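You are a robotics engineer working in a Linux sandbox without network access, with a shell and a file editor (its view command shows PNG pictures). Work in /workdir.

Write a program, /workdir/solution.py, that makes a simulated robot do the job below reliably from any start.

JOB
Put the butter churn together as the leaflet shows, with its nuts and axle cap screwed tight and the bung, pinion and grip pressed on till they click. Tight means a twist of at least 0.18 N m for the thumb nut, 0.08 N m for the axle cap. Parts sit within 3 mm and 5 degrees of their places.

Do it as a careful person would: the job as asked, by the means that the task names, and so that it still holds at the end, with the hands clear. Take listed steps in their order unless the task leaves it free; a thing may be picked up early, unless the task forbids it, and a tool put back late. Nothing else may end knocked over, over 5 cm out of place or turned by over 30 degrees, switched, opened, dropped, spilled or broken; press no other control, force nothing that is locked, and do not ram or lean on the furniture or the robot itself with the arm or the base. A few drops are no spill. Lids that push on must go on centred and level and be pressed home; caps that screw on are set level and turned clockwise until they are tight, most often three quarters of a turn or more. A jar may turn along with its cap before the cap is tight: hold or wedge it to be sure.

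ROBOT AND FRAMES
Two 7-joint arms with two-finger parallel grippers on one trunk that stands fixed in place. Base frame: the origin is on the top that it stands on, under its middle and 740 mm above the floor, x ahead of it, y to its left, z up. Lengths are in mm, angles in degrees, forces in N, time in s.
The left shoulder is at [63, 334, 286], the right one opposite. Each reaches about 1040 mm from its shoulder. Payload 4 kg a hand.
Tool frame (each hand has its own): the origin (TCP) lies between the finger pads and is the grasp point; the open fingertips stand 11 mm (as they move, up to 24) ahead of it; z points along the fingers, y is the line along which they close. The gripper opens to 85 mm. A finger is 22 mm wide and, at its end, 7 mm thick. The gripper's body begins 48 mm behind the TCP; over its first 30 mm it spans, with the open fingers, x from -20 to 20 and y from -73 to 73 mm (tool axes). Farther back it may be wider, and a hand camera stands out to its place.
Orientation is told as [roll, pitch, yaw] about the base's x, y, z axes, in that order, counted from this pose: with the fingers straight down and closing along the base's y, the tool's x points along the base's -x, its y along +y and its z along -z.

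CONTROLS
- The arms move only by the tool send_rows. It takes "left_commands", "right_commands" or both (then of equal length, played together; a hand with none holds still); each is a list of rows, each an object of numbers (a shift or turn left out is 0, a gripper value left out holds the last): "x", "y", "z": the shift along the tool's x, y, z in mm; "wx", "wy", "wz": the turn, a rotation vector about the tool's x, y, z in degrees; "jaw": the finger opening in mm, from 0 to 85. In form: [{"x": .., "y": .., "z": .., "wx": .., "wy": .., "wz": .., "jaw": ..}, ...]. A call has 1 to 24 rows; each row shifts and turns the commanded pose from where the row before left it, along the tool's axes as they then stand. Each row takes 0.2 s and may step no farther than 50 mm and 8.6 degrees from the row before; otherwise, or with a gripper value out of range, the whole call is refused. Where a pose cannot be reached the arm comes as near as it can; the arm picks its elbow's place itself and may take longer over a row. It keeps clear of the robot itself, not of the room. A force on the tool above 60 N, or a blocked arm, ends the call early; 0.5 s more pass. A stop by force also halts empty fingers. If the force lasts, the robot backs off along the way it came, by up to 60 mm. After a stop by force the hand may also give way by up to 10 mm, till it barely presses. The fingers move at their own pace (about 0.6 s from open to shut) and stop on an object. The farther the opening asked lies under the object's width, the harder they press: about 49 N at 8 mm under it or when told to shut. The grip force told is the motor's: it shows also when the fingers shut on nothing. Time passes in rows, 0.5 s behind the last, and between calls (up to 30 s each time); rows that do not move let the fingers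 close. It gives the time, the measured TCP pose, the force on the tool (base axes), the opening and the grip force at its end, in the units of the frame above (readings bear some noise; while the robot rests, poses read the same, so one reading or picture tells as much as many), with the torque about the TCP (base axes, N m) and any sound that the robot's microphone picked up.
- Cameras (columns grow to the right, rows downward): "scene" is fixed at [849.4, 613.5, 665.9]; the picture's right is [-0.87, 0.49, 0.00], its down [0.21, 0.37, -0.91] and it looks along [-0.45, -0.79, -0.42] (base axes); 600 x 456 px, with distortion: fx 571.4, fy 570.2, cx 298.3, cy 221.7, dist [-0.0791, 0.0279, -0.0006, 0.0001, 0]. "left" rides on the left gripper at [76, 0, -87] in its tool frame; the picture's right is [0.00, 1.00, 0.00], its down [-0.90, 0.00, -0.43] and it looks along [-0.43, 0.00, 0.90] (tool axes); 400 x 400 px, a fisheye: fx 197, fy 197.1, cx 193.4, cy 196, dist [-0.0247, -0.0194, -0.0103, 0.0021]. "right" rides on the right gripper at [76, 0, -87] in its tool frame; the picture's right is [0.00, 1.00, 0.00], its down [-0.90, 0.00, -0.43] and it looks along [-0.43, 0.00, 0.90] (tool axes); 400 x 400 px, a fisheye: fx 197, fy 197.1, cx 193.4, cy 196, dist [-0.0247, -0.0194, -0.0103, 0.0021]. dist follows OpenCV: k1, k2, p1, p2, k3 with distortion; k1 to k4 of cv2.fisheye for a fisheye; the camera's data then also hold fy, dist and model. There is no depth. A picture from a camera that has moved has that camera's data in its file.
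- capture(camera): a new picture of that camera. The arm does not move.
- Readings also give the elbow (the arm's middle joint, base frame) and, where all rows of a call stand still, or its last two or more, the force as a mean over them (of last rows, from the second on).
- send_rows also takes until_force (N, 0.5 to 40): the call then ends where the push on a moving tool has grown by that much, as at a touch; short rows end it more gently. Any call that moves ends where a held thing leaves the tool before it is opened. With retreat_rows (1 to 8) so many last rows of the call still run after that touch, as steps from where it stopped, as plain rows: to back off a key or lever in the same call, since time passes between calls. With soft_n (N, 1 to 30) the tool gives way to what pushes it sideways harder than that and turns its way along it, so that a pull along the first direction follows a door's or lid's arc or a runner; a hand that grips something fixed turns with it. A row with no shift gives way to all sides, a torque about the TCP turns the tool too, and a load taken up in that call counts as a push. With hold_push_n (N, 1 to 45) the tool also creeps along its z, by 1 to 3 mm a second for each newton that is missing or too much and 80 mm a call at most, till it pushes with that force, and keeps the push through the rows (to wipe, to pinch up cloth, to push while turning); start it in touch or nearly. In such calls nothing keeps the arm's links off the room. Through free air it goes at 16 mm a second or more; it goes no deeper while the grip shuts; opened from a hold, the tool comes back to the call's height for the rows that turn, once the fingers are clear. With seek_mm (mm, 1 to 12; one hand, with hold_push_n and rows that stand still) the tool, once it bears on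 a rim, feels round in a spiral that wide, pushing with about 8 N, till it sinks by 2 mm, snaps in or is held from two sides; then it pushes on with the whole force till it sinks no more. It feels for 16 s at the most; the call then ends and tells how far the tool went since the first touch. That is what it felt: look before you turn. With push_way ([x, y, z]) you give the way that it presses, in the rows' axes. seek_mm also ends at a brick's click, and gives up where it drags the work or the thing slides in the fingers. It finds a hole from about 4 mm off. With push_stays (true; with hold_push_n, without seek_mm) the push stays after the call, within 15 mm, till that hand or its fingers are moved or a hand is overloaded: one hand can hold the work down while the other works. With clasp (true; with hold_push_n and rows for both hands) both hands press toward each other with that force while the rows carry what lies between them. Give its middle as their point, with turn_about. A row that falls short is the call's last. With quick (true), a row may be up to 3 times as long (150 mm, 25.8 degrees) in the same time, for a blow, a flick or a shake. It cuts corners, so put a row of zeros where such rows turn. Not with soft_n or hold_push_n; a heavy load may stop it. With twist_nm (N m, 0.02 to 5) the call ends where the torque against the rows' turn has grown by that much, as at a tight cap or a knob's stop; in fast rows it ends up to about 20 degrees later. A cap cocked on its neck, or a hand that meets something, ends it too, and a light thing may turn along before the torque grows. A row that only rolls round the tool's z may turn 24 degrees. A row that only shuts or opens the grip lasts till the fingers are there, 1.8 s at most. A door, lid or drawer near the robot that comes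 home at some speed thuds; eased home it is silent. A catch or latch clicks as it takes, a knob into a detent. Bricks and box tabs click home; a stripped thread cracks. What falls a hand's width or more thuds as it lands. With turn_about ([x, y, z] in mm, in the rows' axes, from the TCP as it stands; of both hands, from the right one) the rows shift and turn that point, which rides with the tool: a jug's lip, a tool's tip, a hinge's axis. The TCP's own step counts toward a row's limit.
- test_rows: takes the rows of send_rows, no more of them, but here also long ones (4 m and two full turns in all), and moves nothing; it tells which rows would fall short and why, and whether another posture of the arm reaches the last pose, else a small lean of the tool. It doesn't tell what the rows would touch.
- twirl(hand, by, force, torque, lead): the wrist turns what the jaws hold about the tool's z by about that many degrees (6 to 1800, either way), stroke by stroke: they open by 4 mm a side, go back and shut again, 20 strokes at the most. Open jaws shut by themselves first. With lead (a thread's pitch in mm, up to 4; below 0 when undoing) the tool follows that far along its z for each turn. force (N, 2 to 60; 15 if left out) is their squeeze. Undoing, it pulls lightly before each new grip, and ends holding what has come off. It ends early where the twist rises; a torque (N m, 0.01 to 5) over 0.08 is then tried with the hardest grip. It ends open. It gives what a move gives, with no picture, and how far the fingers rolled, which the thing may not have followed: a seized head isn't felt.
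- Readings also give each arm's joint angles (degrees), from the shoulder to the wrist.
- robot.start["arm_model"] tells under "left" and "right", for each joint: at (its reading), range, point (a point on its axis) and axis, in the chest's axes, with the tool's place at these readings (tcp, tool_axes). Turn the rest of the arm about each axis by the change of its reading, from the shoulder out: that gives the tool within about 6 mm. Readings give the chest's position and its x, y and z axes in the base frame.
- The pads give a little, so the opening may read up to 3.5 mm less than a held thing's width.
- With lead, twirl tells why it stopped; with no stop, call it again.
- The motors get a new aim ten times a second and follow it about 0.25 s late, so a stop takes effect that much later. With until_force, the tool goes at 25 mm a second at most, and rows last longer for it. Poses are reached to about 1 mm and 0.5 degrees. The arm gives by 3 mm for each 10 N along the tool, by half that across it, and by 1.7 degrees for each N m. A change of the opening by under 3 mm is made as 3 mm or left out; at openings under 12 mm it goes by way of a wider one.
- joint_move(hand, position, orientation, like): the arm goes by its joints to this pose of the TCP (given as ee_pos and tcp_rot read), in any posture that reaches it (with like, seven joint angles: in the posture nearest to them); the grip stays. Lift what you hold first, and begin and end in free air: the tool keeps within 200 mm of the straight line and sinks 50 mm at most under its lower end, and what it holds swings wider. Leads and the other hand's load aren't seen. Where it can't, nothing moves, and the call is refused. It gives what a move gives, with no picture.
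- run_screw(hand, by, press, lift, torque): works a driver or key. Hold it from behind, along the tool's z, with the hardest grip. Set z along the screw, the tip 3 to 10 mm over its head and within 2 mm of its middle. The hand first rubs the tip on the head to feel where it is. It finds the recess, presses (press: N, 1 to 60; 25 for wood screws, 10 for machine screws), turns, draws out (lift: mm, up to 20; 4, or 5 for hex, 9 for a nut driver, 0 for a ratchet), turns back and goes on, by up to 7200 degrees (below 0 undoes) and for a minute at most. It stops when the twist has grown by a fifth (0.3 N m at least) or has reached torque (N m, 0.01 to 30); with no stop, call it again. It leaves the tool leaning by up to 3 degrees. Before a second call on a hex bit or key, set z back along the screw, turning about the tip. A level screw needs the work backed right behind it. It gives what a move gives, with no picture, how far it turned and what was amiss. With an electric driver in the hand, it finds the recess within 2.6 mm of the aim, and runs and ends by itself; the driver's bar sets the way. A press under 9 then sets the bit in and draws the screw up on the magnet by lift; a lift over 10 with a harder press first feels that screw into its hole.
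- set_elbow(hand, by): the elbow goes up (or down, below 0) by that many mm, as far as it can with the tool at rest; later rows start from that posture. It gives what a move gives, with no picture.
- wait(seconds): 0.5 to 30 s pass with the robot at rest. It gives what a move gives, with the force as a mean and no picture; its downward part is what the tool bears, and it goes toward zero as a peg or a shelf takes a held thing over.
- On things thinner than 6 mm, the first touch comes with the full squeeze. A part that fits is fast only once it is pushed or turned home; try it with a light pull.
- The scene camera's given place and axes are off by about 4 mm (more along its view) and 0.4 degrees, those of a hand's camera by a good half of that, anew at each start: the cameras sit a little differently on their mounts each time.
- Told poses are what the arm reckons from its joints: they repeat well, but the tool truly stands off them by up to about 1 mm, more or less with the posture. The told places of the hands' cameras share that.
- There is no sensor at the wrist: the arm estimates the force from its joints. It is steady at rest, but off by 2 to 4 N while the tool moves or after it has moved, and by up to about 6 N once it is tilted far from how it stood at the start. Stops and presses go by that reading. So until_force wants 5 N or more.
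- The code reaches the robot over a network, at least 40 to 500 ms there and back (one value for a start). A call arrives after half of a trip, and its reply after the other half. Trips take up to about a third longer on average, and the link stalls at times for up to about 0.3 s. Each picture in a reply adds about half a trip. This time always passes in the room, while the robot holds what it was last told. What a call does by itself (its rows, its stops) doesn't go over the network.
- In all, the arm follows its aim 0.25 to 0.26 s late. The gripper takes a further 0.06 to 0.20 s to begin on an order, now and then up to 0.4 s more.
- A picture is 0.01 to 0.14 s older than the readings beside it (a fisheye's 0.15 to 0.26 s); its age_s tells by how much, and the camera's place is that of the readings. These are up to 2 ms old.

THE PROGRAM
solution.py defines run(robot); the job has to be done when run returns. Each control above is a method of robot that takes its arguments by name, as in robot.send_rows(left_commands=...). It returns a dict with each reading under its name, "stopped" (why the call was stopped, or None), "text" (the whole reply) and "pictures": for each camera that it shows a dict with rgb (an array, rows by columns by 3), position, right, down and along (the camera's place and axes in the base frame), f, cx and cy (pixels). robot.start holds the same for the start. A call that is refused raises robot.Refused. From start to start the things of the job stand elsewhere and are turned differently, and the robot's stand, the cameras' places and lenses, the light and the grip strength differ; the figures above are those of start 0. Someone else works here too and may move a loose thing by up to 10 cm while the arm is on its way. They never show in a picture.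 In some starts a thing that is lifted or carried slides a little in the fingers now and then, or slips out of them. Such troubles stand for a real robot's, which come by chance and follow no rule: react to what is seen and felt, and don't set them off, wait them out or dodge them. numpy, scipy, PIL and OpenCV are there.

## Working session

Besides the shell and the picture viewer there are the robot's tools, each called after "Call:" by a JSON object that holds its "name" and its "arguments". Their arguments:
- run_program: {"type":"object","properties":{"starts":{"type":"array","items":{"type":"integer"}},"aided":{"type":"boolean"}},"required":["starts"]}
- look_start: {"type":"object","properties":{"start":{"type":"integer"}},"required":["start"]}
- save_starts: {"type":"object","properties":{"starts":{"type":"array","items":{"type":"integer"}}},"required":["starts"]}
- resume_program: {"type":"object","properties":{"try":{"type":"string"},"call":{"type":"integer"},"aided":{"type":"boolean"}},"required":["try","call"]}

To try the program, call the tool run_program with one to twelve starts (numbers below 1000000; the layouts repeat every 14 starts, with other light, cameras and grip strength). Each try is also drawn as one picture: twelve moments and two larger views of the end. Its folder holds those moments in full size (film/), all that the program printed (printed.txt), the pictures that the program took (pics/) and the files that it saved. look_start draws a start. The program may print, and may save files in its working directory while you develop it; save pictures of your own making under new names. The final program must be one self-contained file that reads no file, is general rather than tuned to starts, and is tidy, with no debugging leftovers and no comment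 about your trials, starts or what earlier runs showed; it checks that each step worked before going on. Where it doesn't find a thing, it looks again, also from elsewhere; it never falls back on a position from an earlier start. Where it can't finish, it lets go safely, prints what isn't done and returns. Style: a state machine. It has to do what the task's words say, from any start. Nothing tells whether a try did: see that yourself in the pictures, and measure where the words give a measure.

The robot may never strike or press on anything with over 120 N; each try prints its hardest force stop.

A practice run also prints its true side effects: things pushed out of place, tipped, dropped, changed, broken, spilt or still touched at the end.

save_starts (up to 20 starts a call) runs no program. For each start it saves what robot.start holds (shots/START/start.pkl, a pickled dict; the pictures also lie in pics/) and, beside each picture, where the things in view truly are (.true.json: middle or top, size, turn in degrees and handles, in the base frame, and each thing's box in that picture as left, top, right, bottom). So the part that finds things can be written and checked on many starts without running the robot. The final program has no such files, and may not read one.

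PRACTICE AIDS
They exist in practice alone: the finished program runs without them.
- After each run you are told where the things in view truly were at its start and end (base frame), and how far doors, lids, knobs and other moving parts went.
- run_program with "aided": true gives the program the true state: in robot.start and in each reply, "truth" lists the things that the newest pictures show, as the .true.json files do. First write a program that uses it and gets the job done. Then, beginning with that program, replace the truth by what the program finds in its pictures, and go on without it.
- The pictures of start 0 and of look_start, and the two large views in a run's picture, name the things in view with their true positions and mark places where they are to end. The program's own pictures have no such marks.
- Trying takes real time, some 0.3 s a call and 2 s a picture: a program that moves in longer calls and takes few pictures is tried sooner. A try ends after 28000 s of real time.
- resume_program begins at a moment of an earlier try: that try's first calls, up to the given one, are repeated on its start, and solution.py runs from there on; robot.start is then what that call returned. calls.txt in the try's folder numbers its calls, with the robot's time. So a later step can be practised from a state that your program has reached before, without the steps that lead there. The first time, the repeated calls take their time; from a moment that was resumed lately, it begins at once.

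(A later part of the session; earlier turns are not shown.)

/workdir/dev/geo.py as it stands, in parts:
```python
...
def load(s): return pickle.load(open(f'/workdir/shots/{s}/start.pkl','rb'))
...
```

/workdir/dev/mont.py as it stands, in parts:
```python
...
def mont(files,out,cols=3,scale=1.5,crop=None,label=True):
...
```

```bash
cd /workdir; cat dev/lib1.py; cat dev/geo.py; cat dev/kin.py; cat dev/mont.py
```

```text
import numpy as np, time, pickle, os
from scipy.spatial.transform import Rotation as Rot
np.set_printoptions(precision=1,suppress=True,linewidth=200)
LOG=open('log.txt','w')
def log(*a): print(*a,file=LOG,flush=True)
R0=np.diag([-1.,1,-1])
def rot_of(rpy): return Rot.from_euler('xyz',rpy,degrees=True).as_matrix()@R0
def wrap(a): return (a+180)%360-180
def unit(a): return np.array([np.cos(np.radians(a)),np.sin(np.radians(a))])
def attitude(heading,lean=0):
    return Rot.from_euler('z',heading,degrees=True).as_matrix()@np.diag([1.,-1,-1])@Rot.from_euler('y',-lean,degrees=True).as_matrix()
def tip(w): return 11+np.sqrt(56.9**2-(w/2-5.5)**2)-43.2
class Arm:
    def __init__(s,robot,h):
        s.r=robot; s.h=h; s.last=robot.start; s.foot=np.array([60,330. if h=='left' else -330.]); s.sync()
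    def get(s,k): return s.last[s.h+'_'+k]
    @property
    def pos(s): return np.array(s.get('ee_pos'))
    @property
    def rot(s): return rot_of(s.get('tcp_rot'))
    def az(s,p): d=p[:2]-s.foot; return np.degrees(np.arctan2(d[1],d[0]))
    def sync(s):
        s.p,s.R=s.pos,s.rot
        y=s.R[:,1]; hd=np.degrees(np.arctan2(y[0],-y[1])); a=s.az(s.p); s.heading=a+wrap(hd-a)
        s.lean=-np.degrees(np.arcsin(s.R[2,0]))
    def show(s,tag=''):
        l=s.last; extra=[x for x in l['text'].split('\n') if not x.startswith(('time','left_','right_','chest','left joints','right joints'))]
        log(tag,l['time'],s.pos,s.get('tcp_rot'),'F',s.get('ft_force'),'T',s.get('wrist_torque'),'w',s.get('grip_width'),s.get('grasp_force'),extra or '')
    def send(s,rows,**k):
        for i in range(0,len(rows),24):
            s.last=s.r.send_rows(**{s.h+'_commands':rows[i:i+24]},**k)
            if s.last['stopped']: break
        if s.last['stopped'] or 'hold_push_n' in k or 'soft_n' in k: s.sync()
        return s.last
    def follow(s,poses,jaw=None,**k):
        rows=[]
        for p1,hd,ln in poses:
            R1=attitude(hd,ln); d=s.R.T@(p1-s.p); w=np.degrees(Rot.from_matrix(s.R.T@R1).as_rotvec())
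            r=dict(zip(('x','y','z','wx','wy','wz'),map(float,np.r_[d,w])))
            if jaw is not None: r['jaw']=jaw
            rows.append(r); s.p,s.R,s.heading,s.lean=np.array(p1),R1,hd,ln
        return s.send(rows,**k)
    def line(s,p0,h0,l0,p1,h1,l1,step=40,polar=False):
        if polar:
            r0,r1=np.linalg.norm(p0[:2]-s.foot),np.linalg.norm(p1[:2]-s.foot); a0,a1=s.az(p0),s.az(p1)
            L=np.linalg.norm([r1-r0,np.radians(a1-a0)*max(r0,r1),p1[2]-p0[2]])
            f=lambda t: np.r_[s.foot+(r0+(r1-r0)*t)*unit(a0+(a1-a0)*t),p0[2]+(p1[2]-p0[2])*t]
        else: L=np.linalg.norm(p1-p0); f=lambda t:p0+(p1-p0)*t
        n=int(max(1,np.ceil(L/step),np.ceil(np.hypot(h1-h0,l1-l0)/7.8)))
        return [(f(t),h0+(h1-h0)*t,l0+(l1-l0)*t) for t in np.arange(1,n+1)/n]
    def go(s,p1,heading=None,lean=None,step=40,jaw=None,tag='go',**k):
        p1=np.array(p1,float); h1=s.heading if heading is None else s.az(p1)+wrap(heading-s.az(p1)); l1=s.lean if lean is None else lean
        s.follow(s.line(s.p,s.heading,s.lean,p1,h1,l1,step),jaw,**k); s.show(f'{tag} {p1}'); return s.last
    def hop(s,p1,heading,lean=0,z=260,jaw=None):
        p1=np.array(p1,float); h1=s.az(p1)+wrap(heading-s.az(p1)); a=np.r_[s.p[:2],max(z,s.p[2])]; b=np.r_[p1[:2],max(z,p1[2])]
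        ps=s.line(s.p,s.heading,s.lean,a,s.heading,s.lean)+s.line(a,s.heading,s.lean,b,h1,lean,polar=True)+s.line(b,h1,lean,p1,h1,lean,30)
        s.follow(ps,jaw); s.show(f'hop {p1}')
    def jaw(s,w): s.send([{'jaw':w}]); s.show(f'jaw {w}')
    def wait(s,t=0.5): s.last=s.r.wait(seconds=t); s.show('wait')
    def push(s,n,rows=5,seek=None,**k):
        way=[float(v) for v in s.R.T@np.array([0,0,-1.])]
        if seek: k['seek_mm']=seek
        s.send([{}]*rows,hold_push_n=n,push_way=way,**k); s.show(f'push {n} seek {seek}')
    def pic(s,c=None):
        c=c or s.h; r=s.r.capture(camera=c)
        for t in r.get('truth',[]): 
            k=t['name'].split()[-1]; SEEN.setdefault(k,{})
        if 'truth' in r: learn(r['truth'])
        return r['pictures'][c]
SEEN={}
def learn(truth):
    d={}
    for t in truth: d.setdefault(t['name'].split()[-1],[]).append(t)
    SEEN.update(d)
def tell(*names):
    for n in names:
        for t in SEEN[n]: log('   TRUE',n,t['centre'],'yaw',t['yaw'],'tilt',t['tilt'],t['foot_top_z'],{k:v for k,v in t.items() if k not in('name','centre','yaw','tilt','foot_top_z','size','box')} or '')
def xy(n,i=0): return np.array(SEEN[n][i]['centre'][:2])
def base_frame():
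    t=SEEN['base'][0]; a=t['yaw']-90; c=np.array(t['centre'][:2])+8.6*unit(a)
    return lambda x,y: c+x*unit(a)+y*unit(a+90), a
def settle(A,p,hd=None,lean=None,local=np.zeros(3),tol=0.45,n=4):
    hd=A.heading if hd is None else hd; lean=A.lean if lean is None else lean
    Rt=attitude(hd,lean); p=np.array(p,float)
    for i in range(n):
        e=p-(A.pos+A.rot@local); ang=np.degrees(Rot.from_matrix(A.rot.T@Rt).magnitude())
        if np.linalg.norm(e[:2])<tol and abs(e[2])<1 and ang<0.7: break
        if np.linalg.norm(e)>2 or ang>0.7: A.sync(); A.follow(A.line(A.p,A.heading,A.lean,p-Rt@local,A.az(p)+wrap(hd-A.az(p)),lean))
        else: A.follow([(A.p+e,A.heading,A.lean)])
    log('   settled',i,p,p-(A.pos+A.rot@local),A.get('tcp_rot'))
def nearest(n,at):
    return min(SEEN[n],key=lambda t:np.linalg.norm(np.array(t['centre'][:2])-at))
def grab(A,n,at,hd,lean,zt,opening,off=(0,0),zhop=260,above=45):
    "fingertip (middle of its end) at height zt; returns the part's foot in tool axes"
    Rt=attitude(hd,lean)
    for k in range(3):
        t=nearest(n,at); at=np.array(t['centre'][:2])
        mid=np.r_[at+off,zt+8]; p=mid-Rt@[0,0,24.5-8]
        up=np.array([0,0,max(above,t['foot_top_z'][1]-zt+10)])
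        A.hop(p+up,hd,lean,z=zhop if k==0 else 0,jaw=opening); A.pic()
        if np.linalg.norm(np.array(nearest(n,at)['centre'][:2])-at)<1.5: break
    settle(A,p+up,hd,lean,tol=1)
    A.go(p,step=15); settle(A,p,hd,lean); A.jaw(0); A.pic(); t=nearest(n,at); log('   grabbed',t)
    return A.rot.T@(np.r_[t['centre'][:2],t['foot_top_z'][0]]-A.pos)
def over(A,local,target,hd,lean,zhop):
    p=np.array(target)-attitude(hd,lean)@local
    A.hop(p+[0,0,10],hd,lean,z=zhop); settle(A,np.array(target)+[0,0,10],hd,lean,local,tol=1); A.go(A.p-[0,0,10]); settle(A,target,hd,lean,local)
def down(A,d,step=2,f=6): A.go(A.p-[0,0,d],step=step,until_force=f,tag='down')
def leave(A,w,up=50): A.jaw(w); A.sync(); A.go(A.p+[0,0,up],step=15)
import numpy as np, cv2, pickle, json
from scipy.spatial.transform import Rotation as Rot
def load(s): return pickle.load(open(f'/workdir/shots/{s}/start.pkl','rb'))
def camR(p): return np.array([p['right'],p['down'],p['along']],float)
def project(p,P):
    P=np.atleast_2d(np.asarray(P,float)); c=(P-np.array(p['position']))@camR(p).T
    d=p['dist']
    if p['model']=='fisheye':
        r=np.hypot(c[:,0],c[:,1]); t=np.arctan2(r,c[:,2]); t2=t*t
        td=t*(1+t2*(d[0]+t2*(d[1]+t2*(d[2]+t2*d[3])))); s=td/np.maximum(r,1e-9)
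        x=c[:,0]*s;y=c[:,1]*s
    else:
        x0=c[:,0]/c[:,2];y0=c[:,1]/c[:,2];r2=x0*x0+y0*y0
        k=1+r2*(d[0]+r2*(d[1]+r2*d[4]))
        x=x0*k+2*d[2]*x0*y0+d[3]*(r2+2*x0*x0); y=y0*k+d[2]*(r2+2*y0*y0)+2*d[3]*x0*y0
    return np.stack([p['f']*x+p['cx'],p['fy']*y+p['cy']],1)
def rays(p,uv):
    uv=np.atleast_2d(np.asarray(uv,float)); K=np.array([[p['f'],0,p['cx']],[0,p['fy'],p['cy']],[0,0,1]])
    if p['model']=='fisheye': n=cv2.fisheye.undistortPoints(uv[None],K,np.array(p['dist'],float))[0]
    else: n=cv2.undistortPoints(uv[:,None],K,np.array(p['dist'],float))[:,0]
    v=np.c_[n,np.ones(len(n))]@camR(p); return v/np.linalg.norm(v,axis=1,keepdims=True)
def onz(p,uv,z=0):
    v=rays(p,uv); o=np.array(p['position']); return o+v*((z-o[2])/v[:,2:3])
def ortho(p,x0,x1,y0,y1,z=0,s=1.0):
    xs=np.arange(x0,x1,s); ys=np.arange(y0,y1,s)
    X,Y=np.meshgrid(xs,ys,indexing='ij')
    uv=project(p,np.c_[X.ravel(),Y.ravel(),np.full(X.size,z)]).reshape(*X.shape,2).astype(np.float32)
    return cv2.remap(p['rgb'],uv[...,0],uv[...,1],cv2.INTER_CUBIC)
def loadpic(path):
    p=json.load(open(path.replace('.png','.json'))); p['rgb']=cv2.imread(path)[:,:,::-1].copy(); return p
def save(name,im): cv2.imwrite(name,np.ascontiguousarray(im[:,:,::-1]) if im.ndim==3 else im)
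def grid(p,c,half,z,s,step=10):
    im=ortho(p,c[0]-half,c[0]+half,c[1]-half,c[1]+half,z,s).copy()
    n=im.shape[0]
    for k in range(-int(half//step),int(half//step)+1):
        u=int(round((half+k*step)/s))
        for j in range(-int(half//step),int(half//step)+1):
            v=int(round((half+j*step)/s)); cv2.circle(im,(u,v),1 if (k or j) else 3,(0,255,255),-1)
    cv2.putText(im,f'z={z}',(3,14),0,0.5,(255,255,0),1)
    return im
def tri(obs):
    A=np.zeros((3,3));b=np.zeros(3)
    for p,uv in obs:
        v=rays(p,[uv])[0]; M=np.eye(3)-np.outer(v,v); A+=M; b+=M@np.array(p['position'])
    X=np.linalg.solve(A,b); return X,[float(np.linalg.norm(project(p,X)[0]-uv)) for p,uv in obs]
import numpy as np
from scipy.spatial.transform import Rotation as Rot
R0=np.diag([-1.,1,-1])
def rot_of(rpy): return Rot.from_euler('xyz',rpy,degrees=True).as_matrix()@R0
def rpy_of(R): return Rot.from_matrix(R@R0.T).as_euler('xyz',degrees=True)
def axrot(a,t):
    x,y,z=a;c=np.cos(t);s=np.sin(t);C=1-c
    return np.array([[c+x*x*C,x*y*C-z*s,x*z*C+y*s],[y*x*C+z*s,c+y*y*C,y*z*C-x*s],[z*x*C-y*s,z*y*C+x*s,c+z*z*C]])
class Kin:
    def __init__(s,start,hand):
        m=start['arm_model'][hand]; A=np.array(start['chest axes']).T; o=np.array(start['chest position'])
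        s.q0=np.array(m['at']); s.lim=np.array(m['range']); s.pt=np.array(m['point'])@A.T+o; s.ax=np.array(m['axis'])@A.T
        s.ax/=np.linalg.norm(s.ax,axis=1,keepdims=True)
        s.tcp=A@np.array(m['tcp'])+o; s.R=A@np.array(m['tool_axes']).T
    def fk(s,q):
        R=np.eye(3);t=np.zeros(3);P=[];A=[]
        for i in range(7):
            P.append(R@s.pt[i]+t);A.append(R@s.ax[i])
            Ri=axrot(s.ax[i],np.radians(q[i]-s.q0[i])); t=t+R@(s.pt[i]-Ri@s.pt[i]); R=R@Ri
        return R@s.tcp+t,R@s.R,np.array(P),np.array(A)
    def ik(s,p,R,q,it=100,margin=2):
        q=np.array(q,float); lo=s.lim[:,0]+margin; hi=s.lim[:,1]-margin
        for _ in range(it):
            pp,RR,P,A=s.fk(q)
            e=np.r_[p-pp,300*Rot.from_matrix(R@RR.T).as_rotvec()]
            if np.linalg.norm(e)<0.05: break
            J=np.vstack([np.cross(A,pp-P).T,300*A.T])
            for k in range(3):
                d=J.T@np.linalg.solve(J@J.T+100*np.eye(6),e)
                b=((q<=lo+1e-6)&(d<0))|((q>=hi-1e-6)&(d>0))
                if not b.any(): break
                J[:,b]=0
            d=np.degrees(d); d*=min(1,15/max(abs(d).max(),1e-9)); q=np.clip(q+d,lo,hi)
        return q,np.linalg.norm(e)
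import sys,glob,cv2,numpy as np
def mont(files,out,cols=3,scale=1.5,crop=None,label=True):
    ims=[]
    for f in files:
        im=cv2.imread(f) if isinstance(f,str) else f
        if crop: im=im[crop[1]:crop[3],crop[0]:crop[2]]
        im=cv2.resize(im,None,fx=scale,fy=scale,interpolation=cv2.INTER_CUBIC)
        if label and isinstance(f,str): cv2.putText(im,f.split('/')[-1][:-4],(3,14),0,0.5,(0,255,255),1)
        ims.append(im)
    h=max(i.shape[0] for i in ims); w=max(i.shape[1] for i in ims)
    ims=[cv2.copyMakeBorder(i,0,h-i.shape[0],0,w-i.shape[1],0) for i in ims]
    while len(ims)%cols: ims.append(np.zeros_like(ims[0]))
    cv2.imwrite(out,np.vstack([np.hstack(ims[i:i+cols]) for i in range(0,len(ims),cols)]))
if __name__=='__main__':
    run=sys.argv[1]; ids=sys.argv[2].split(','); cols=int(sys.argv[3]); sc=float(sys.argv[4]); crop=list(map(int,sys.argv[5].split(','))) if len(sys.argv)>5 else None
    d=glob.glob(f'/workdir/runs/{run}*')[0]
    fs=[]
    for i in ids:
        a,b=(i.split('-')+[i])[:2]
        for k in range(int(a),int(b)+1): fs+=sorted(glob.glob(f'{d}/pics/{k:03d}_*.png'))
    mont(fs,'/workdir/pics/m.png',cols,sc,crop)
```

```bash
cd /workdir; ls runs/005_start8/pics | grep png | tr '\n' ' '; ls runs/004_start0/pics | grep png | tr '\n' ' '; python3 dev/mont.py 005 0-11 4 1.0; cat shots/7/*scene*.true.json | head -c 3000
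```

```text
000_left.png 000_right.png 000_scene.png 005_left.png 007_left.png 010_left.png 013_left.png 017_left.png 019_left.png 025_right.png 027_right.png 031_right.png 035_right.png 038_right.png 041_right.png 044_right.png 046_right.png 048_right.png 052_right.png 056_right.png 058_right.png 061_right.png 000_left.png 000_right.png 000_scene.png 002_right.png 005_right.png 007_right.png 009_right.png 011_right.png 014_right.png 016_right.png 018_right.png 022_right.png 026_right.png 028_right.png 032_left.png 034_left.png 037_left.png 038_scene.png cat: 'shots/7/*scene*.true.json': No such file or directory
```

View /workdir/pics/m.png

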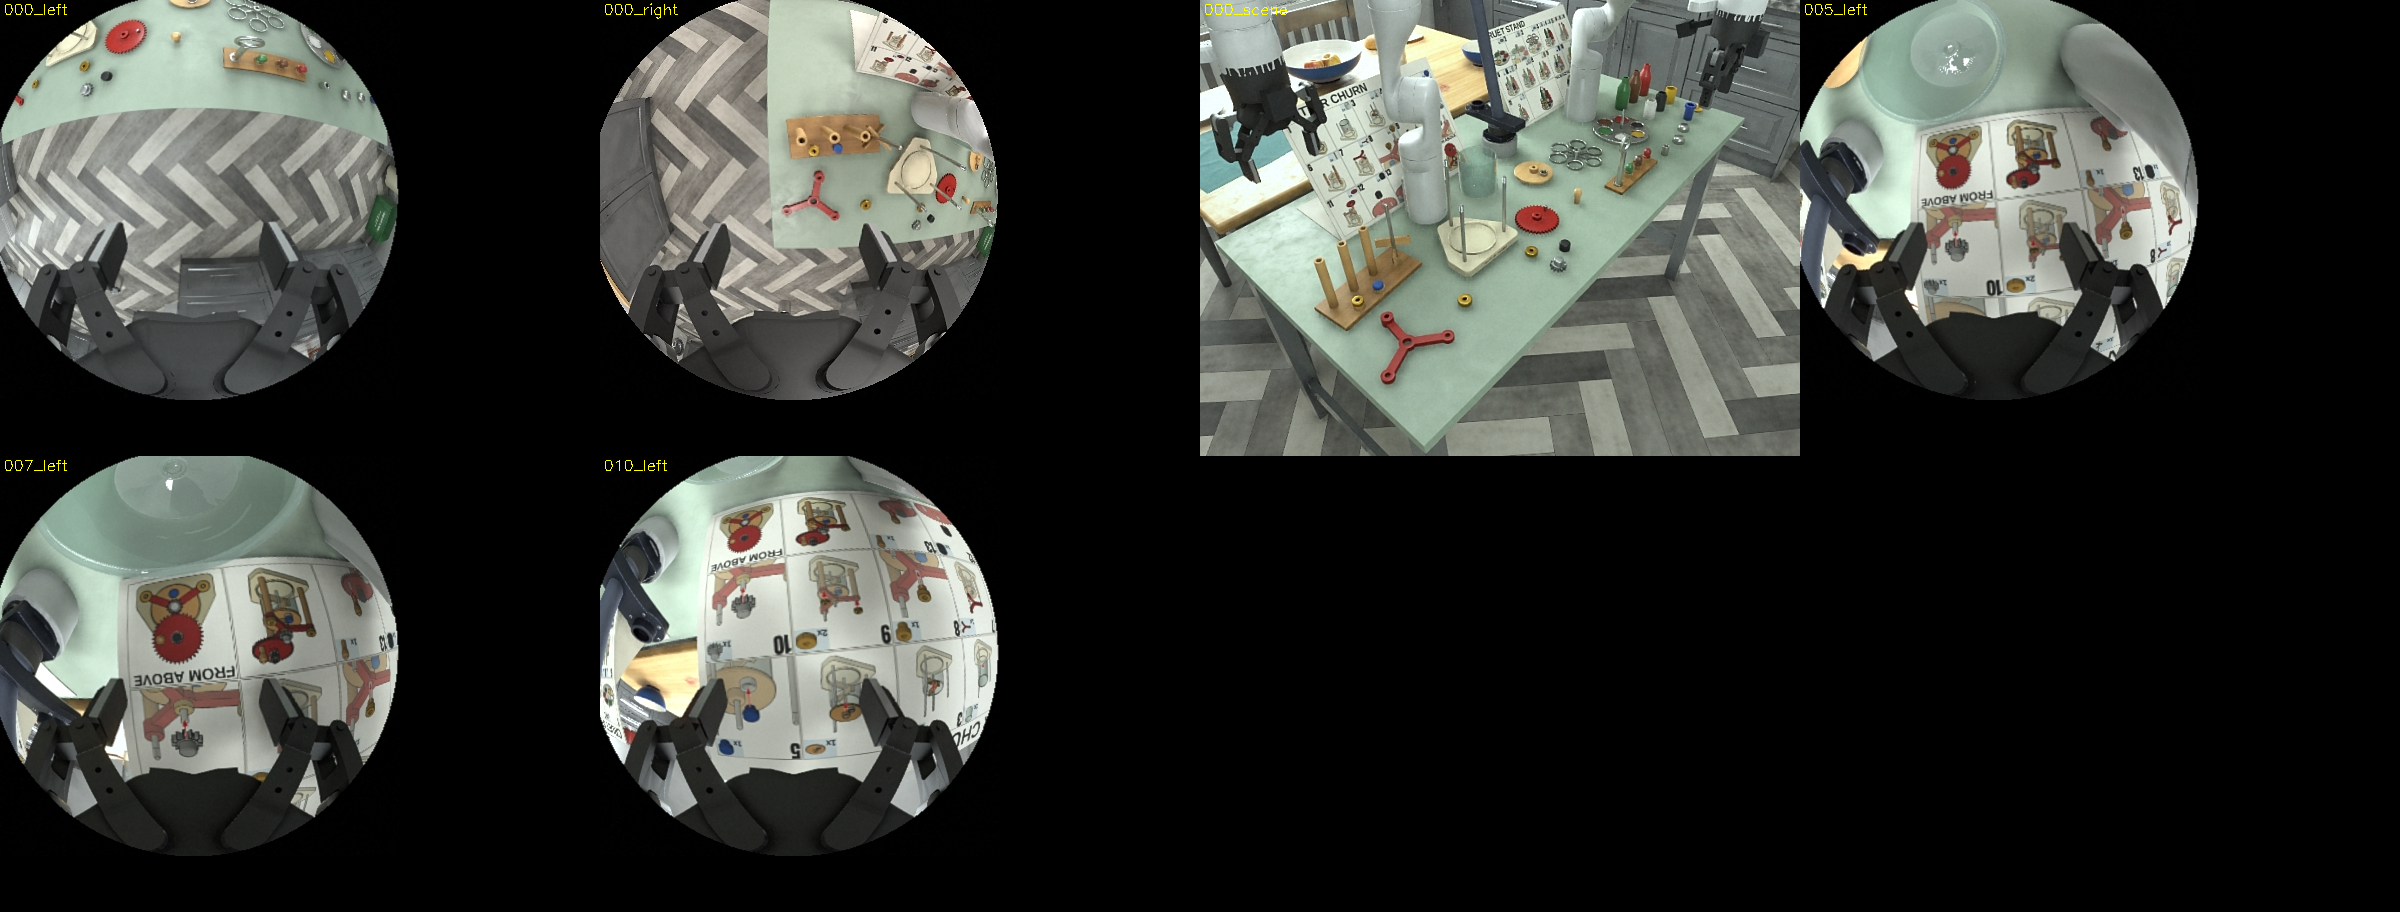

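```bash
cd /workdir; python3 dev/mont.py 005 13-61 5 1.0; ls shots/7 shots/7/*
```

```text
shots/7/start.pkl

shots/7:
pics
start.pkl

shots/7/pics:
000_left.json
000_left.png
000_left.true.json
000_right.json
000_right.png
000_right.true.json
000_scene.json
000_scene.png
000_scene.true.json
```

View /workdir/pics/m.png

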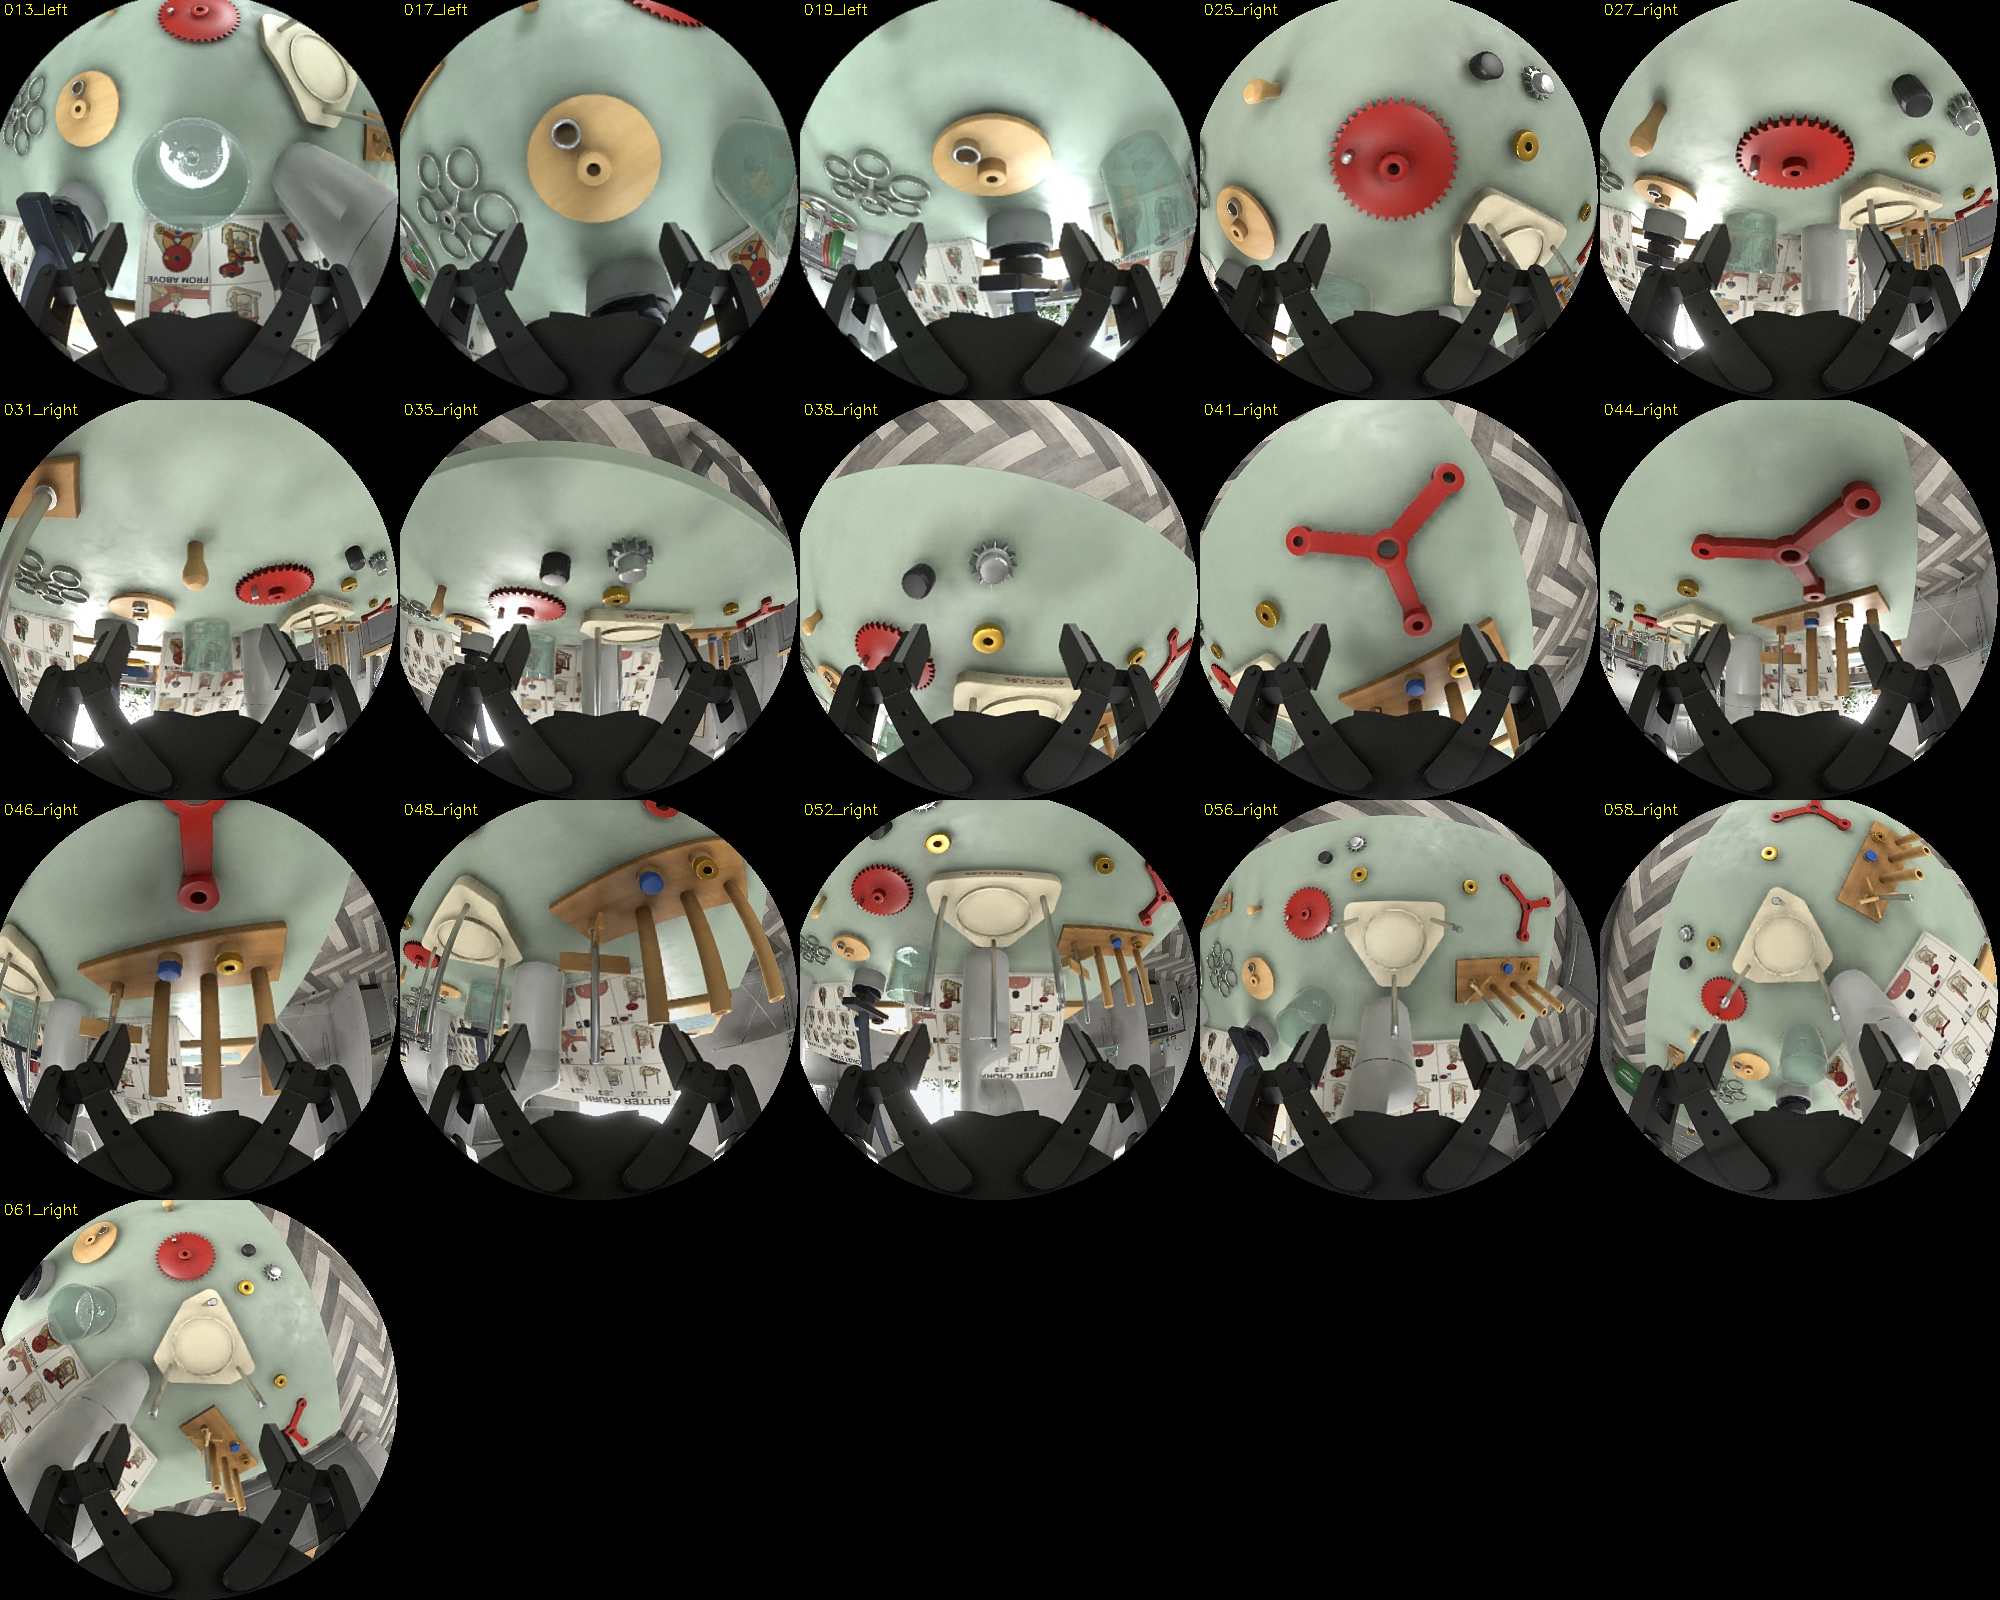

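```bash
cd /workdir; python3 - <<'E'
import glob,sys
sys.path.insert(0,'dev')
from mont import mont
fs=[]
seen=set()
for r in ['009','010','011','012','013','014']:
    for f in sorted(glob.glob(f'runs/{r}*/pics/*.png')):
        k=f.split('/')[-1]
        if 'scene' in k or k.startswith('000'): continue
        fs.append(f)
print(len(fs)); print([f[5:8]+':'+f.split('/')[-1][:3] for f in fs])
E
```

```text
163
['009:185', '009:191', '009:194', '009:197', '009:200', '009:203', '009:206', '009:209', '009:216', '009:219', '009:222', '009:224', '009:227', '009:230', '009:233', '009:238', '009:243', '009:246', '010:185', '010:187', '010:189', '010:199', '010:202', '010:204', '010:212', '010:215', '010:218', '010:221', '010:225', '010:233', '010:243', '010:246', '010:249', '010:252', '010:254', '010:262', '010:272', '010:276', '011:277', '011:282', '011:291', '011:296', '011:298', '011:300', '011:302', '011:304', '011:310', '011:315', '011:317', '011:322', '011:324', '011:327', '011:331', '011:337', '011:340', '011:347', '011:349', '011:352', '011:356', '011:363', '011:366', '011:369', '011:371', '011:373', '011:379', '011:386', '011:388', '011:392', '011:394', '012:396', '012:400', '012:402', '012:406', '012:410', '012:413', '012:418', '012:420', '012:422', '012:424', '012:430', '012:434', '012:439', '012:441', '012:443', '012:446', '012:450', '012:458', '012:467', '012:469', '012:471', '012:474', '013:488', '013:490', '013:492', '013:494', '013:496', '013:498', '013:500', '013:502', '013:504', '013:506', '013:508', '013:510', '013:512', '013:514', '013:517', '013:519', '013:521', '013:523', '013:525', '013:527', '013:531', '013:535', '013:542', '013:544', '013:546', '013:548', '013:550', '013:555', '013:559', '013:567', '013:569', '014:572', '014:576', '014:578', '014:580',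 '014:582', '014:584', '014:594', '014:597', '014:601', '014:603', '014:605', '014:607', '014:609', '014:611', '014:613', '014:615', '014:617', '014:619', '014:624', '014:630', '014:634', '014:636', '014:638', '014:641', '014:644', '014:648', '014:650', '014:652', '014:654', '014:656', '014:658', '014:660', '014:662', '014:667', '014:674', '014:678', '014:680', '014:682', '014:684', '014:686', '014:688']
```

```bash
cd /workdir; python3 - <<'E'
import glob,sys
sys.path.insert(0,'dev')
from mont import mont
ids=['010:185','010:199','010:212','010:218','010:233','010:246','010:252','010:276','011:282','011:296','011:317','011:337','011:352','011:373','011:388','012:402','012:418','013:490','013:504','013:523','013:544','014:594','014:630','014:667']
fs=[glob.glob(f'runs/{i[:3]}*/pics/{i[4:]}_*.png')[0] for i in ids]
mont(fs,'pics/m.png',6,0.85)
E
```

```text
(no output)
```

View /workdir/pics/m.png

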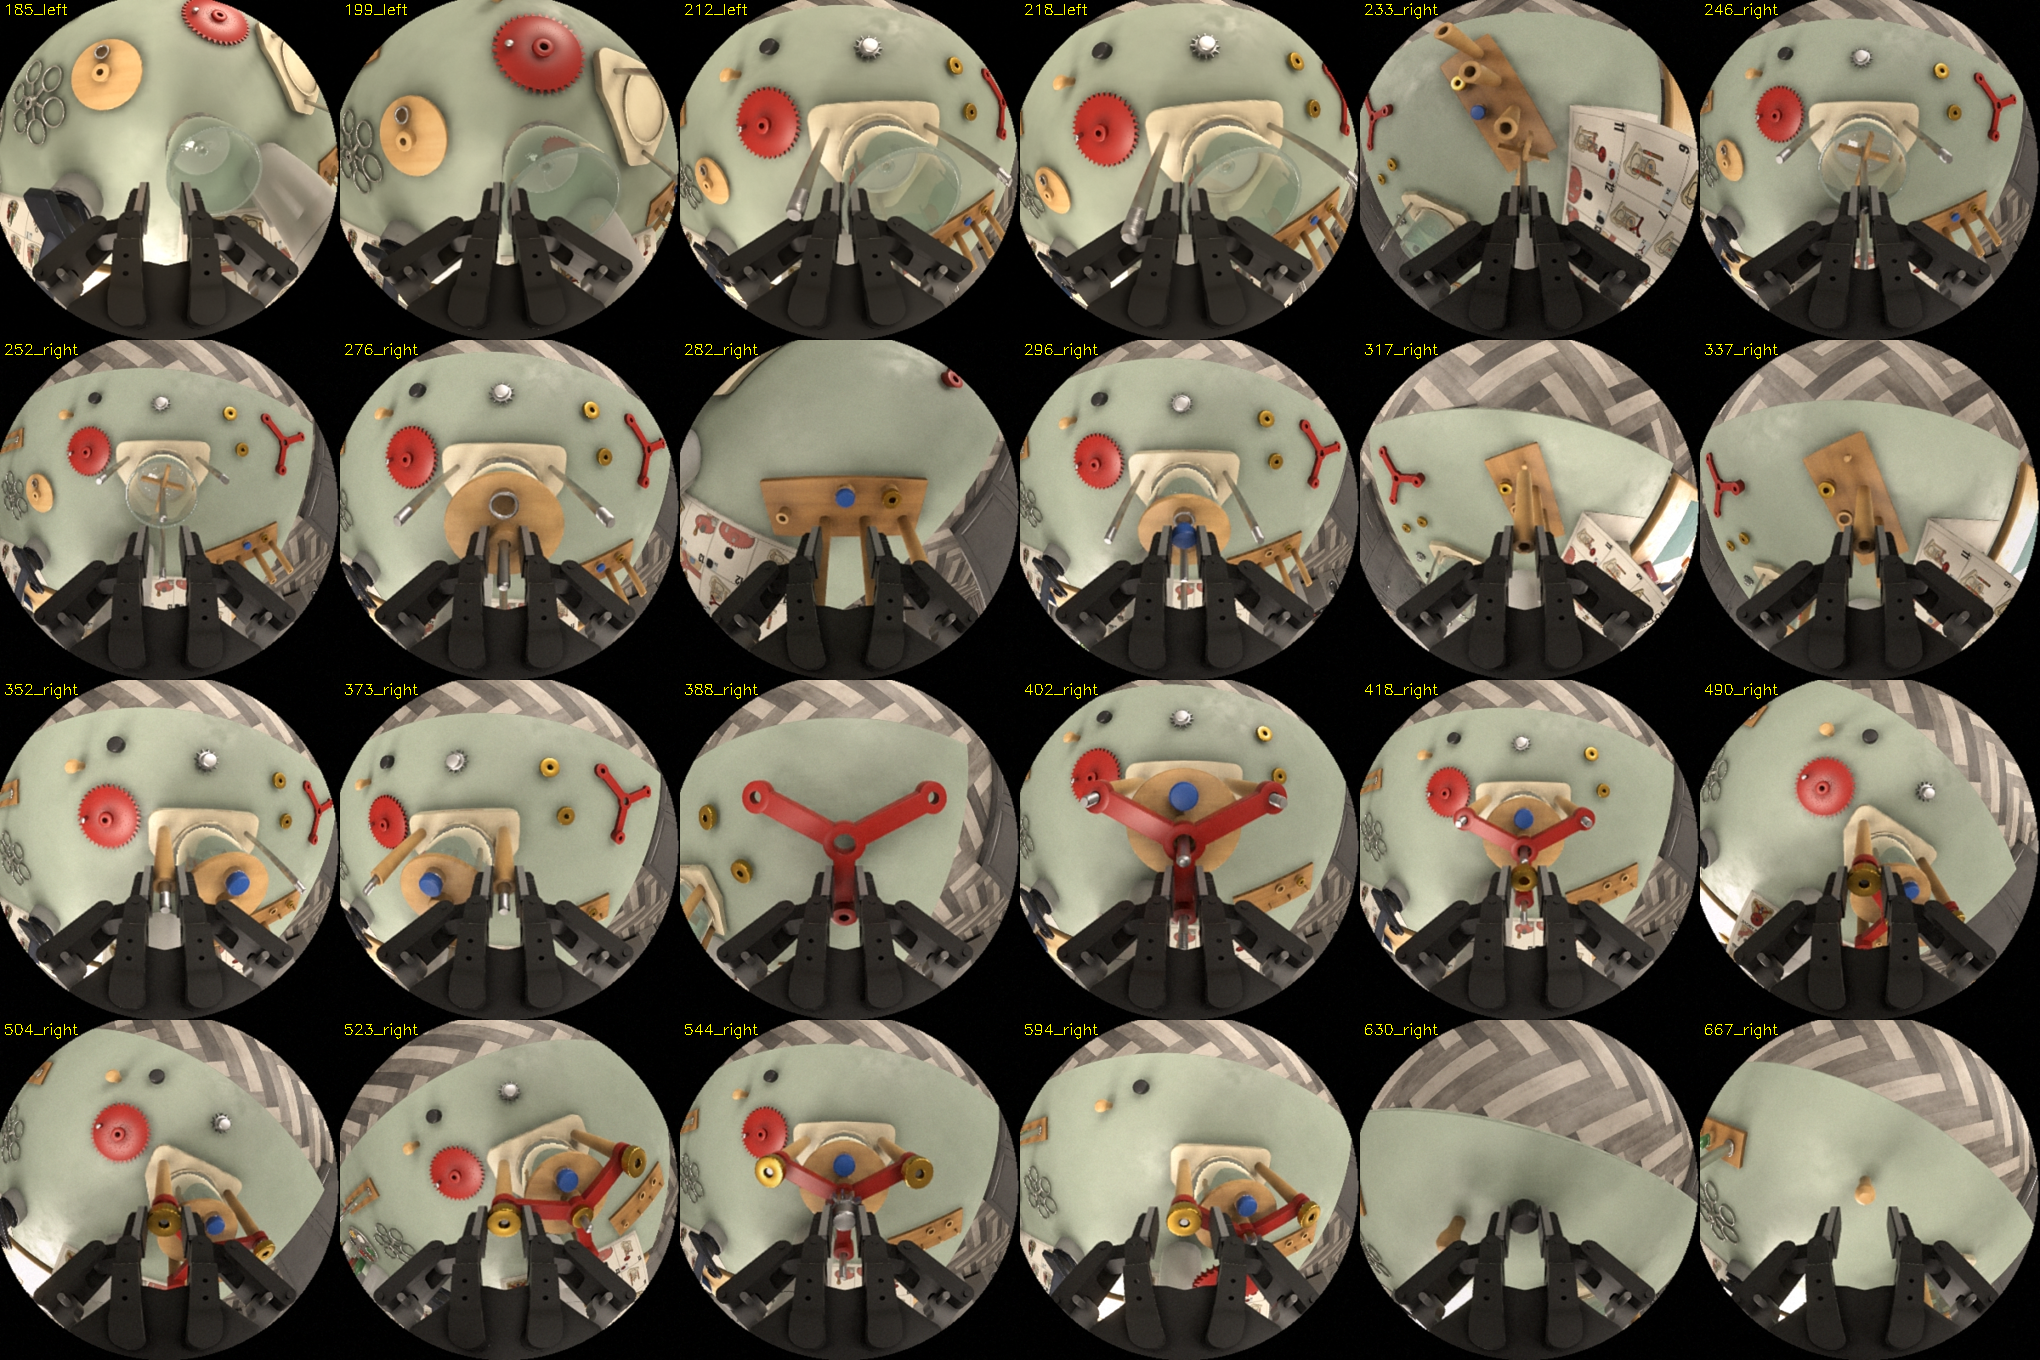

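```bash
cd /workdir; for r in 010 011 012 013 014; do d=$(ls -d runs/$r*); echo $d; ls -l --time-style=full-iso $d/pics/*.png | awk '{print $7,$9}' | sed -n '1p;4p;$p'; ls -l --time-style=full-iso $d/*.txt | awk '{print $7,$9}'; tail -n 2 $d/calls.txt | cut -c1-200; done; cat shots/7/pics/000_right.true.json | head -c 1200; echo; cat runs/014_start7/pics/630_right.json; ls runs/014_start7 runs/014_start7/pics | head -30
```

```text
runs/010_start7
00:00:00.000000000 runs/010_start7/pics/181_scene.png
00:00:00.000000000 runs/010_start7/pics/189_left.png
00:00:00.000000000 runs/010_start7/pics/276_right.png
00:00:00.000000000 runs/010_start7/calls.txt
22:35:22.039242717 runs/010_start7/log.txt
22:32:59.203328935 runs/010_start7/printed.txt
251 171.9 s send_rows
252 172.0 s capture
runs/011_start7
00:00:00.000000000 runs/011_start7/pics/277_right.png
00:00:00.000000000 runs/011_start7/pics/291_right.png
00:00:00.000000000 runs/011_start7/pics/394_right.png
00:00:00.000000000 runs/011_start7/calls.txt
22:41:38.771256487 runs/011_start7/log.txt
22:36:35.670051372 runs/011_start7/printed.txt
358 309.6 s send_rows
359 309.7 s capture
runs/012_start7
00:00:00.000000000 runs/012_start7/pics/396_right.png
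00:00:00.000000000 runs/012_start7/pics/402_right.png
00:00:00.000000000 runs/012_start7/pics/474_right.png
00:00:00.000000000 runs/012_start7/calls.txt
22:52:03.063279304 runs/012_start7/log.txt
22:42:56.106359826 runs/012_start7/printed.txt
433 517.2 s send_rows
434 518.9 s send_rows
runs/013_start7
00:00:00.000000000 runs/013_start7/pics/481_scene.png
00:00:00.000000000 runs/013_start7/pics/492_right.png
00:00:00.000000000 runs/013_start7/pics/569_right.png
00:00:00.000000000 runs/013_start7/calls.txt
23:02:37.599302496 runs/013_start7/log.txt
22:53:13.368489875 runs/013_start7/printed.txt
522 600.4 s send_rows
523 600.5 s capture
runs/014_start7
00:00:00.000000000 runs/014_start7/pics/572_right.png
00:00:00.000000000 runs/014_start7/pics/578_right.png
00:00:00.000000000 runs/014_start7/pics/691_scene.png
00:00:00.000000000 runs/014_start7/calls.txt
23:26:01.471353806 runs/014_start7/log.txt
23:06:39.003067905 runs/014_start7/printed.txt
637 938.3 s send_rows
638 938.3 s capture
{"time_s": 0.0, "things": [{"name": "churn base", "centre": [212.0, -386.0, 96.0], "size": [168.0, 152.0, 192.0], "yaw": 95.0, "tilt": 0, "foot_top_z": [0.0, 192.0], "box": [205, 15, 320, 123]}, {"name": "churn jar", "centre": [92.0, -205.0, 48.0], "size": [96.0, 96.0, 95.0], "yaw": 95.0, "tilt": 0, "foot_top_z": [0.0, 95.0], "box": [275, 11, 362, 91]}, {"name": "paddle dasher", "centre": [49.0, -545.0, 85.0], "size": [70.0, 70.0, 149.0], "yaw": 162.0, "tilt": 0, "foot_top_z": [10.0, 159.0], "box": [148, -10, 190, 24]}, {"name": "churn lid", "centre": [200.0, -78.0, 13.0], "size": [102.0, 101.0, 25.0], "yaw": 91.0, "tilt": 0, "foot_top_z": [0.0, 25.0], "box": [327, 74, 364, 123]}, {"name": "pillar", "centre": [107.0, -691.0, 70.0], "size": [18.0, 17.0, 120.0], "yaw": 117.0, "tilt": 0, "foot_top_z":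 [10.0, 130.0], "box": [70, 15, 126, 59]}, {"name": "pillar", "centre": [84.0, -645.0, 70.0], "size": [18.0, 17.0, 120.0], "yaw": 117.0, "tilt": 0, "foot_top_z": [10.0, 130.0], "box": [92, 3, 145, 44]}, {"name": "pillar", "centre": [60.0, -599.0, 70.0], "size": [18.0, 17.0, 120.0], "yaw": 117.0, "tilt": 0, "foot_top_z": [10.0, 130.0], "box": [119, -6, 163, 29]}, {"name": "gear bridge", "c
{"position": [476.9, -220.0, 117.3], "right": [0.2534, -0.9674, 0.0023], "down": [-0.8752, -0.2283, 0.4266], "along": [-0.4121, -0.1103, -0.9044], "f": 197.0, "cx": 193.4, "cy": 196.0, "fy": 197.1, "dist": [-0.0247, -0.0194, -0.0103, 0.0021], "model": "fisheye", "age_s": 0.215}runs/014_start7:
calls.txt
film
film.png
log.txt
pics
printed.txt
solution.py

runs/014_start7/pics:
572_right.json
572_right.png
574_scene.json
574_scene.png
576_right.json
576_right.png
578_right.json
578_right.png
580_right.json
580_right.png
582_right.json
582_right.png
584_right.json
584_right.png
587_scene.json
587_scene.png
594_right.json
594_right.png
597_right.json
597_right.png
```

```bash
cd /workdir; python3 - <<'E'
import sys; sys.path.insert(0,'dev')
from geo import *
s=load(7)
print(s.keys())
print(s['arm_model']['right'])
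print({k:v for k,v in s['pictures']['right'].items() if k!='rgb'})
E
sed -n '1,5p;480,530p' runs/014_start7/calls.txt | cut -c1-160; nproc; free -g
```

```text
dict_keys(['stopped', 'text', 'time', 'left_ee_pos', 'left_tcp_rot', 'left_ft_force', 'left_wrist_torque', 'left_grip_width', 'left_grasp_force', 'left_joint angles', 'left_elbow', 'right_ee_pos', 'right_tcp_rot', 'right_ft_force', 'right_wrist_torque', 'right_grip_width', 'right_grasp_force', 'right_joint angles', 'right_elbow', 'chest position', 'chest axes', 'pictures', 'arm_model'])
{'at': [-1.43, 6.49, 31.84, 93.21, -3.45, 81.26, -146.47], 'range': [[-175.0, 175.0], [-126.0, 126.0], [-175.0, 175.0], [2.0, 145.0], [-175.0, 175.0], [-117.0, 117.0], [-175.0, 175.0]], 'point': [[60.0, -330.0, -128.3], [59.9, -335.4, 0.0], [83.5, -342.3, 209.1], [110.8, -337.6, 417.7], [285.8, -446.4, 385.7], [373.1, -504.2, 369.7], [373.2, -504.1, 202.2]], 'axis': [[0.0, 0.0, 1.0], [0.025, 0.9997, 0.0], [-0.1131, 0.0028, -0.9936], [0.5452, 0.8362, -0.0597], [-0.823, 0.5474, 0.1517], [0.5538, 0.8326, -0.0002], [-0.0002, 0.0003, 1.0]], 'slides': [False, False, False, False, False, False, False], 'tcp': [373.2, -504.2, 60.2], 'tool_axes': [[-1.0, 0.0017, -0.0002], [0.0017, 1.0, -0.0003], [0.0002, -0.0003, -1.0]]}
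{'position': array([ 297.6, -504.1,  432.9]), 'right': array([1.8e-03, 1.0e+00, 1.0e-04]), 'down': array([ 0.9022, -0.0016,  0.4313]), 'along': array([ 4.313e-01, -7.000e-04, -9.022e-01]), 'f': 197.0, 'cx': 193.4, 'cy': 196.0, 'fy': 197.1, 'dist': array([-0.0247, -0.0194, -0.0103,  0.0021]), 'model': 'fisheye', 'age_s': 0.226}
1 5.4 s send_rows
2 5.4 s test_rows
3 5.4 s test_rows
4 5.5 s test_rows
5 5.5 s test_rows
480 554.3 s send_rows
481 554.3 s capture
482 555.7 s send_rows
483 557.5 s send_rows
484 560.4 s send_rows
485 560.4 s capture
486 561.6 s send_rows
487 562.4 s send_rows
488 563.3 s send_rows
489 563.4 s capture
490 564.9 s send_rows
491 565.0 s capture
492 567.7 s send_rows
493 568.4 s send_rows
494 569.2 s send_rows
495 569.9 s send_rows
496 570.0 s capture
497 573.2 s send_rows
498 573.2 s capture
499 574.8 s send_rows
500 574.9 s capture
501 576.5 s send_rows
502 576.5 s capture
503 578.1 s send_rows
504 578.1 s capture
505 580.1 s send_rows
506 581.8 s send_rows
507 581.9 s capture
508 585.1 s send_rows
509 585.2 s capture
510 586.0 s send_rows
511 587.3 s send_rows
512 588.4 s send_rows
513 588.5 s capture
514 590.0 s send_rows
515 593.3 s send_rows
516 594.0 s send_rows
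517 594.8 s send_rows
518 595.5 s send_rows
519 596.3 s send_rows
520 597.0 s send_rows
521 597.1 s capture
522 600.4 s send_rows
523 600.5 s capture
524 601.6 s wait
525 601.6 s capture
526 603.2 s send_rows
527 603.2 s capture
528 610.5 s send_rows
529 610.5 s capture
530 615.6 s send_rows
2
               total        used        free      shared  buff/cache   available
Mem:               3           0           3           0           0           3
Swap:              0           0           0
```

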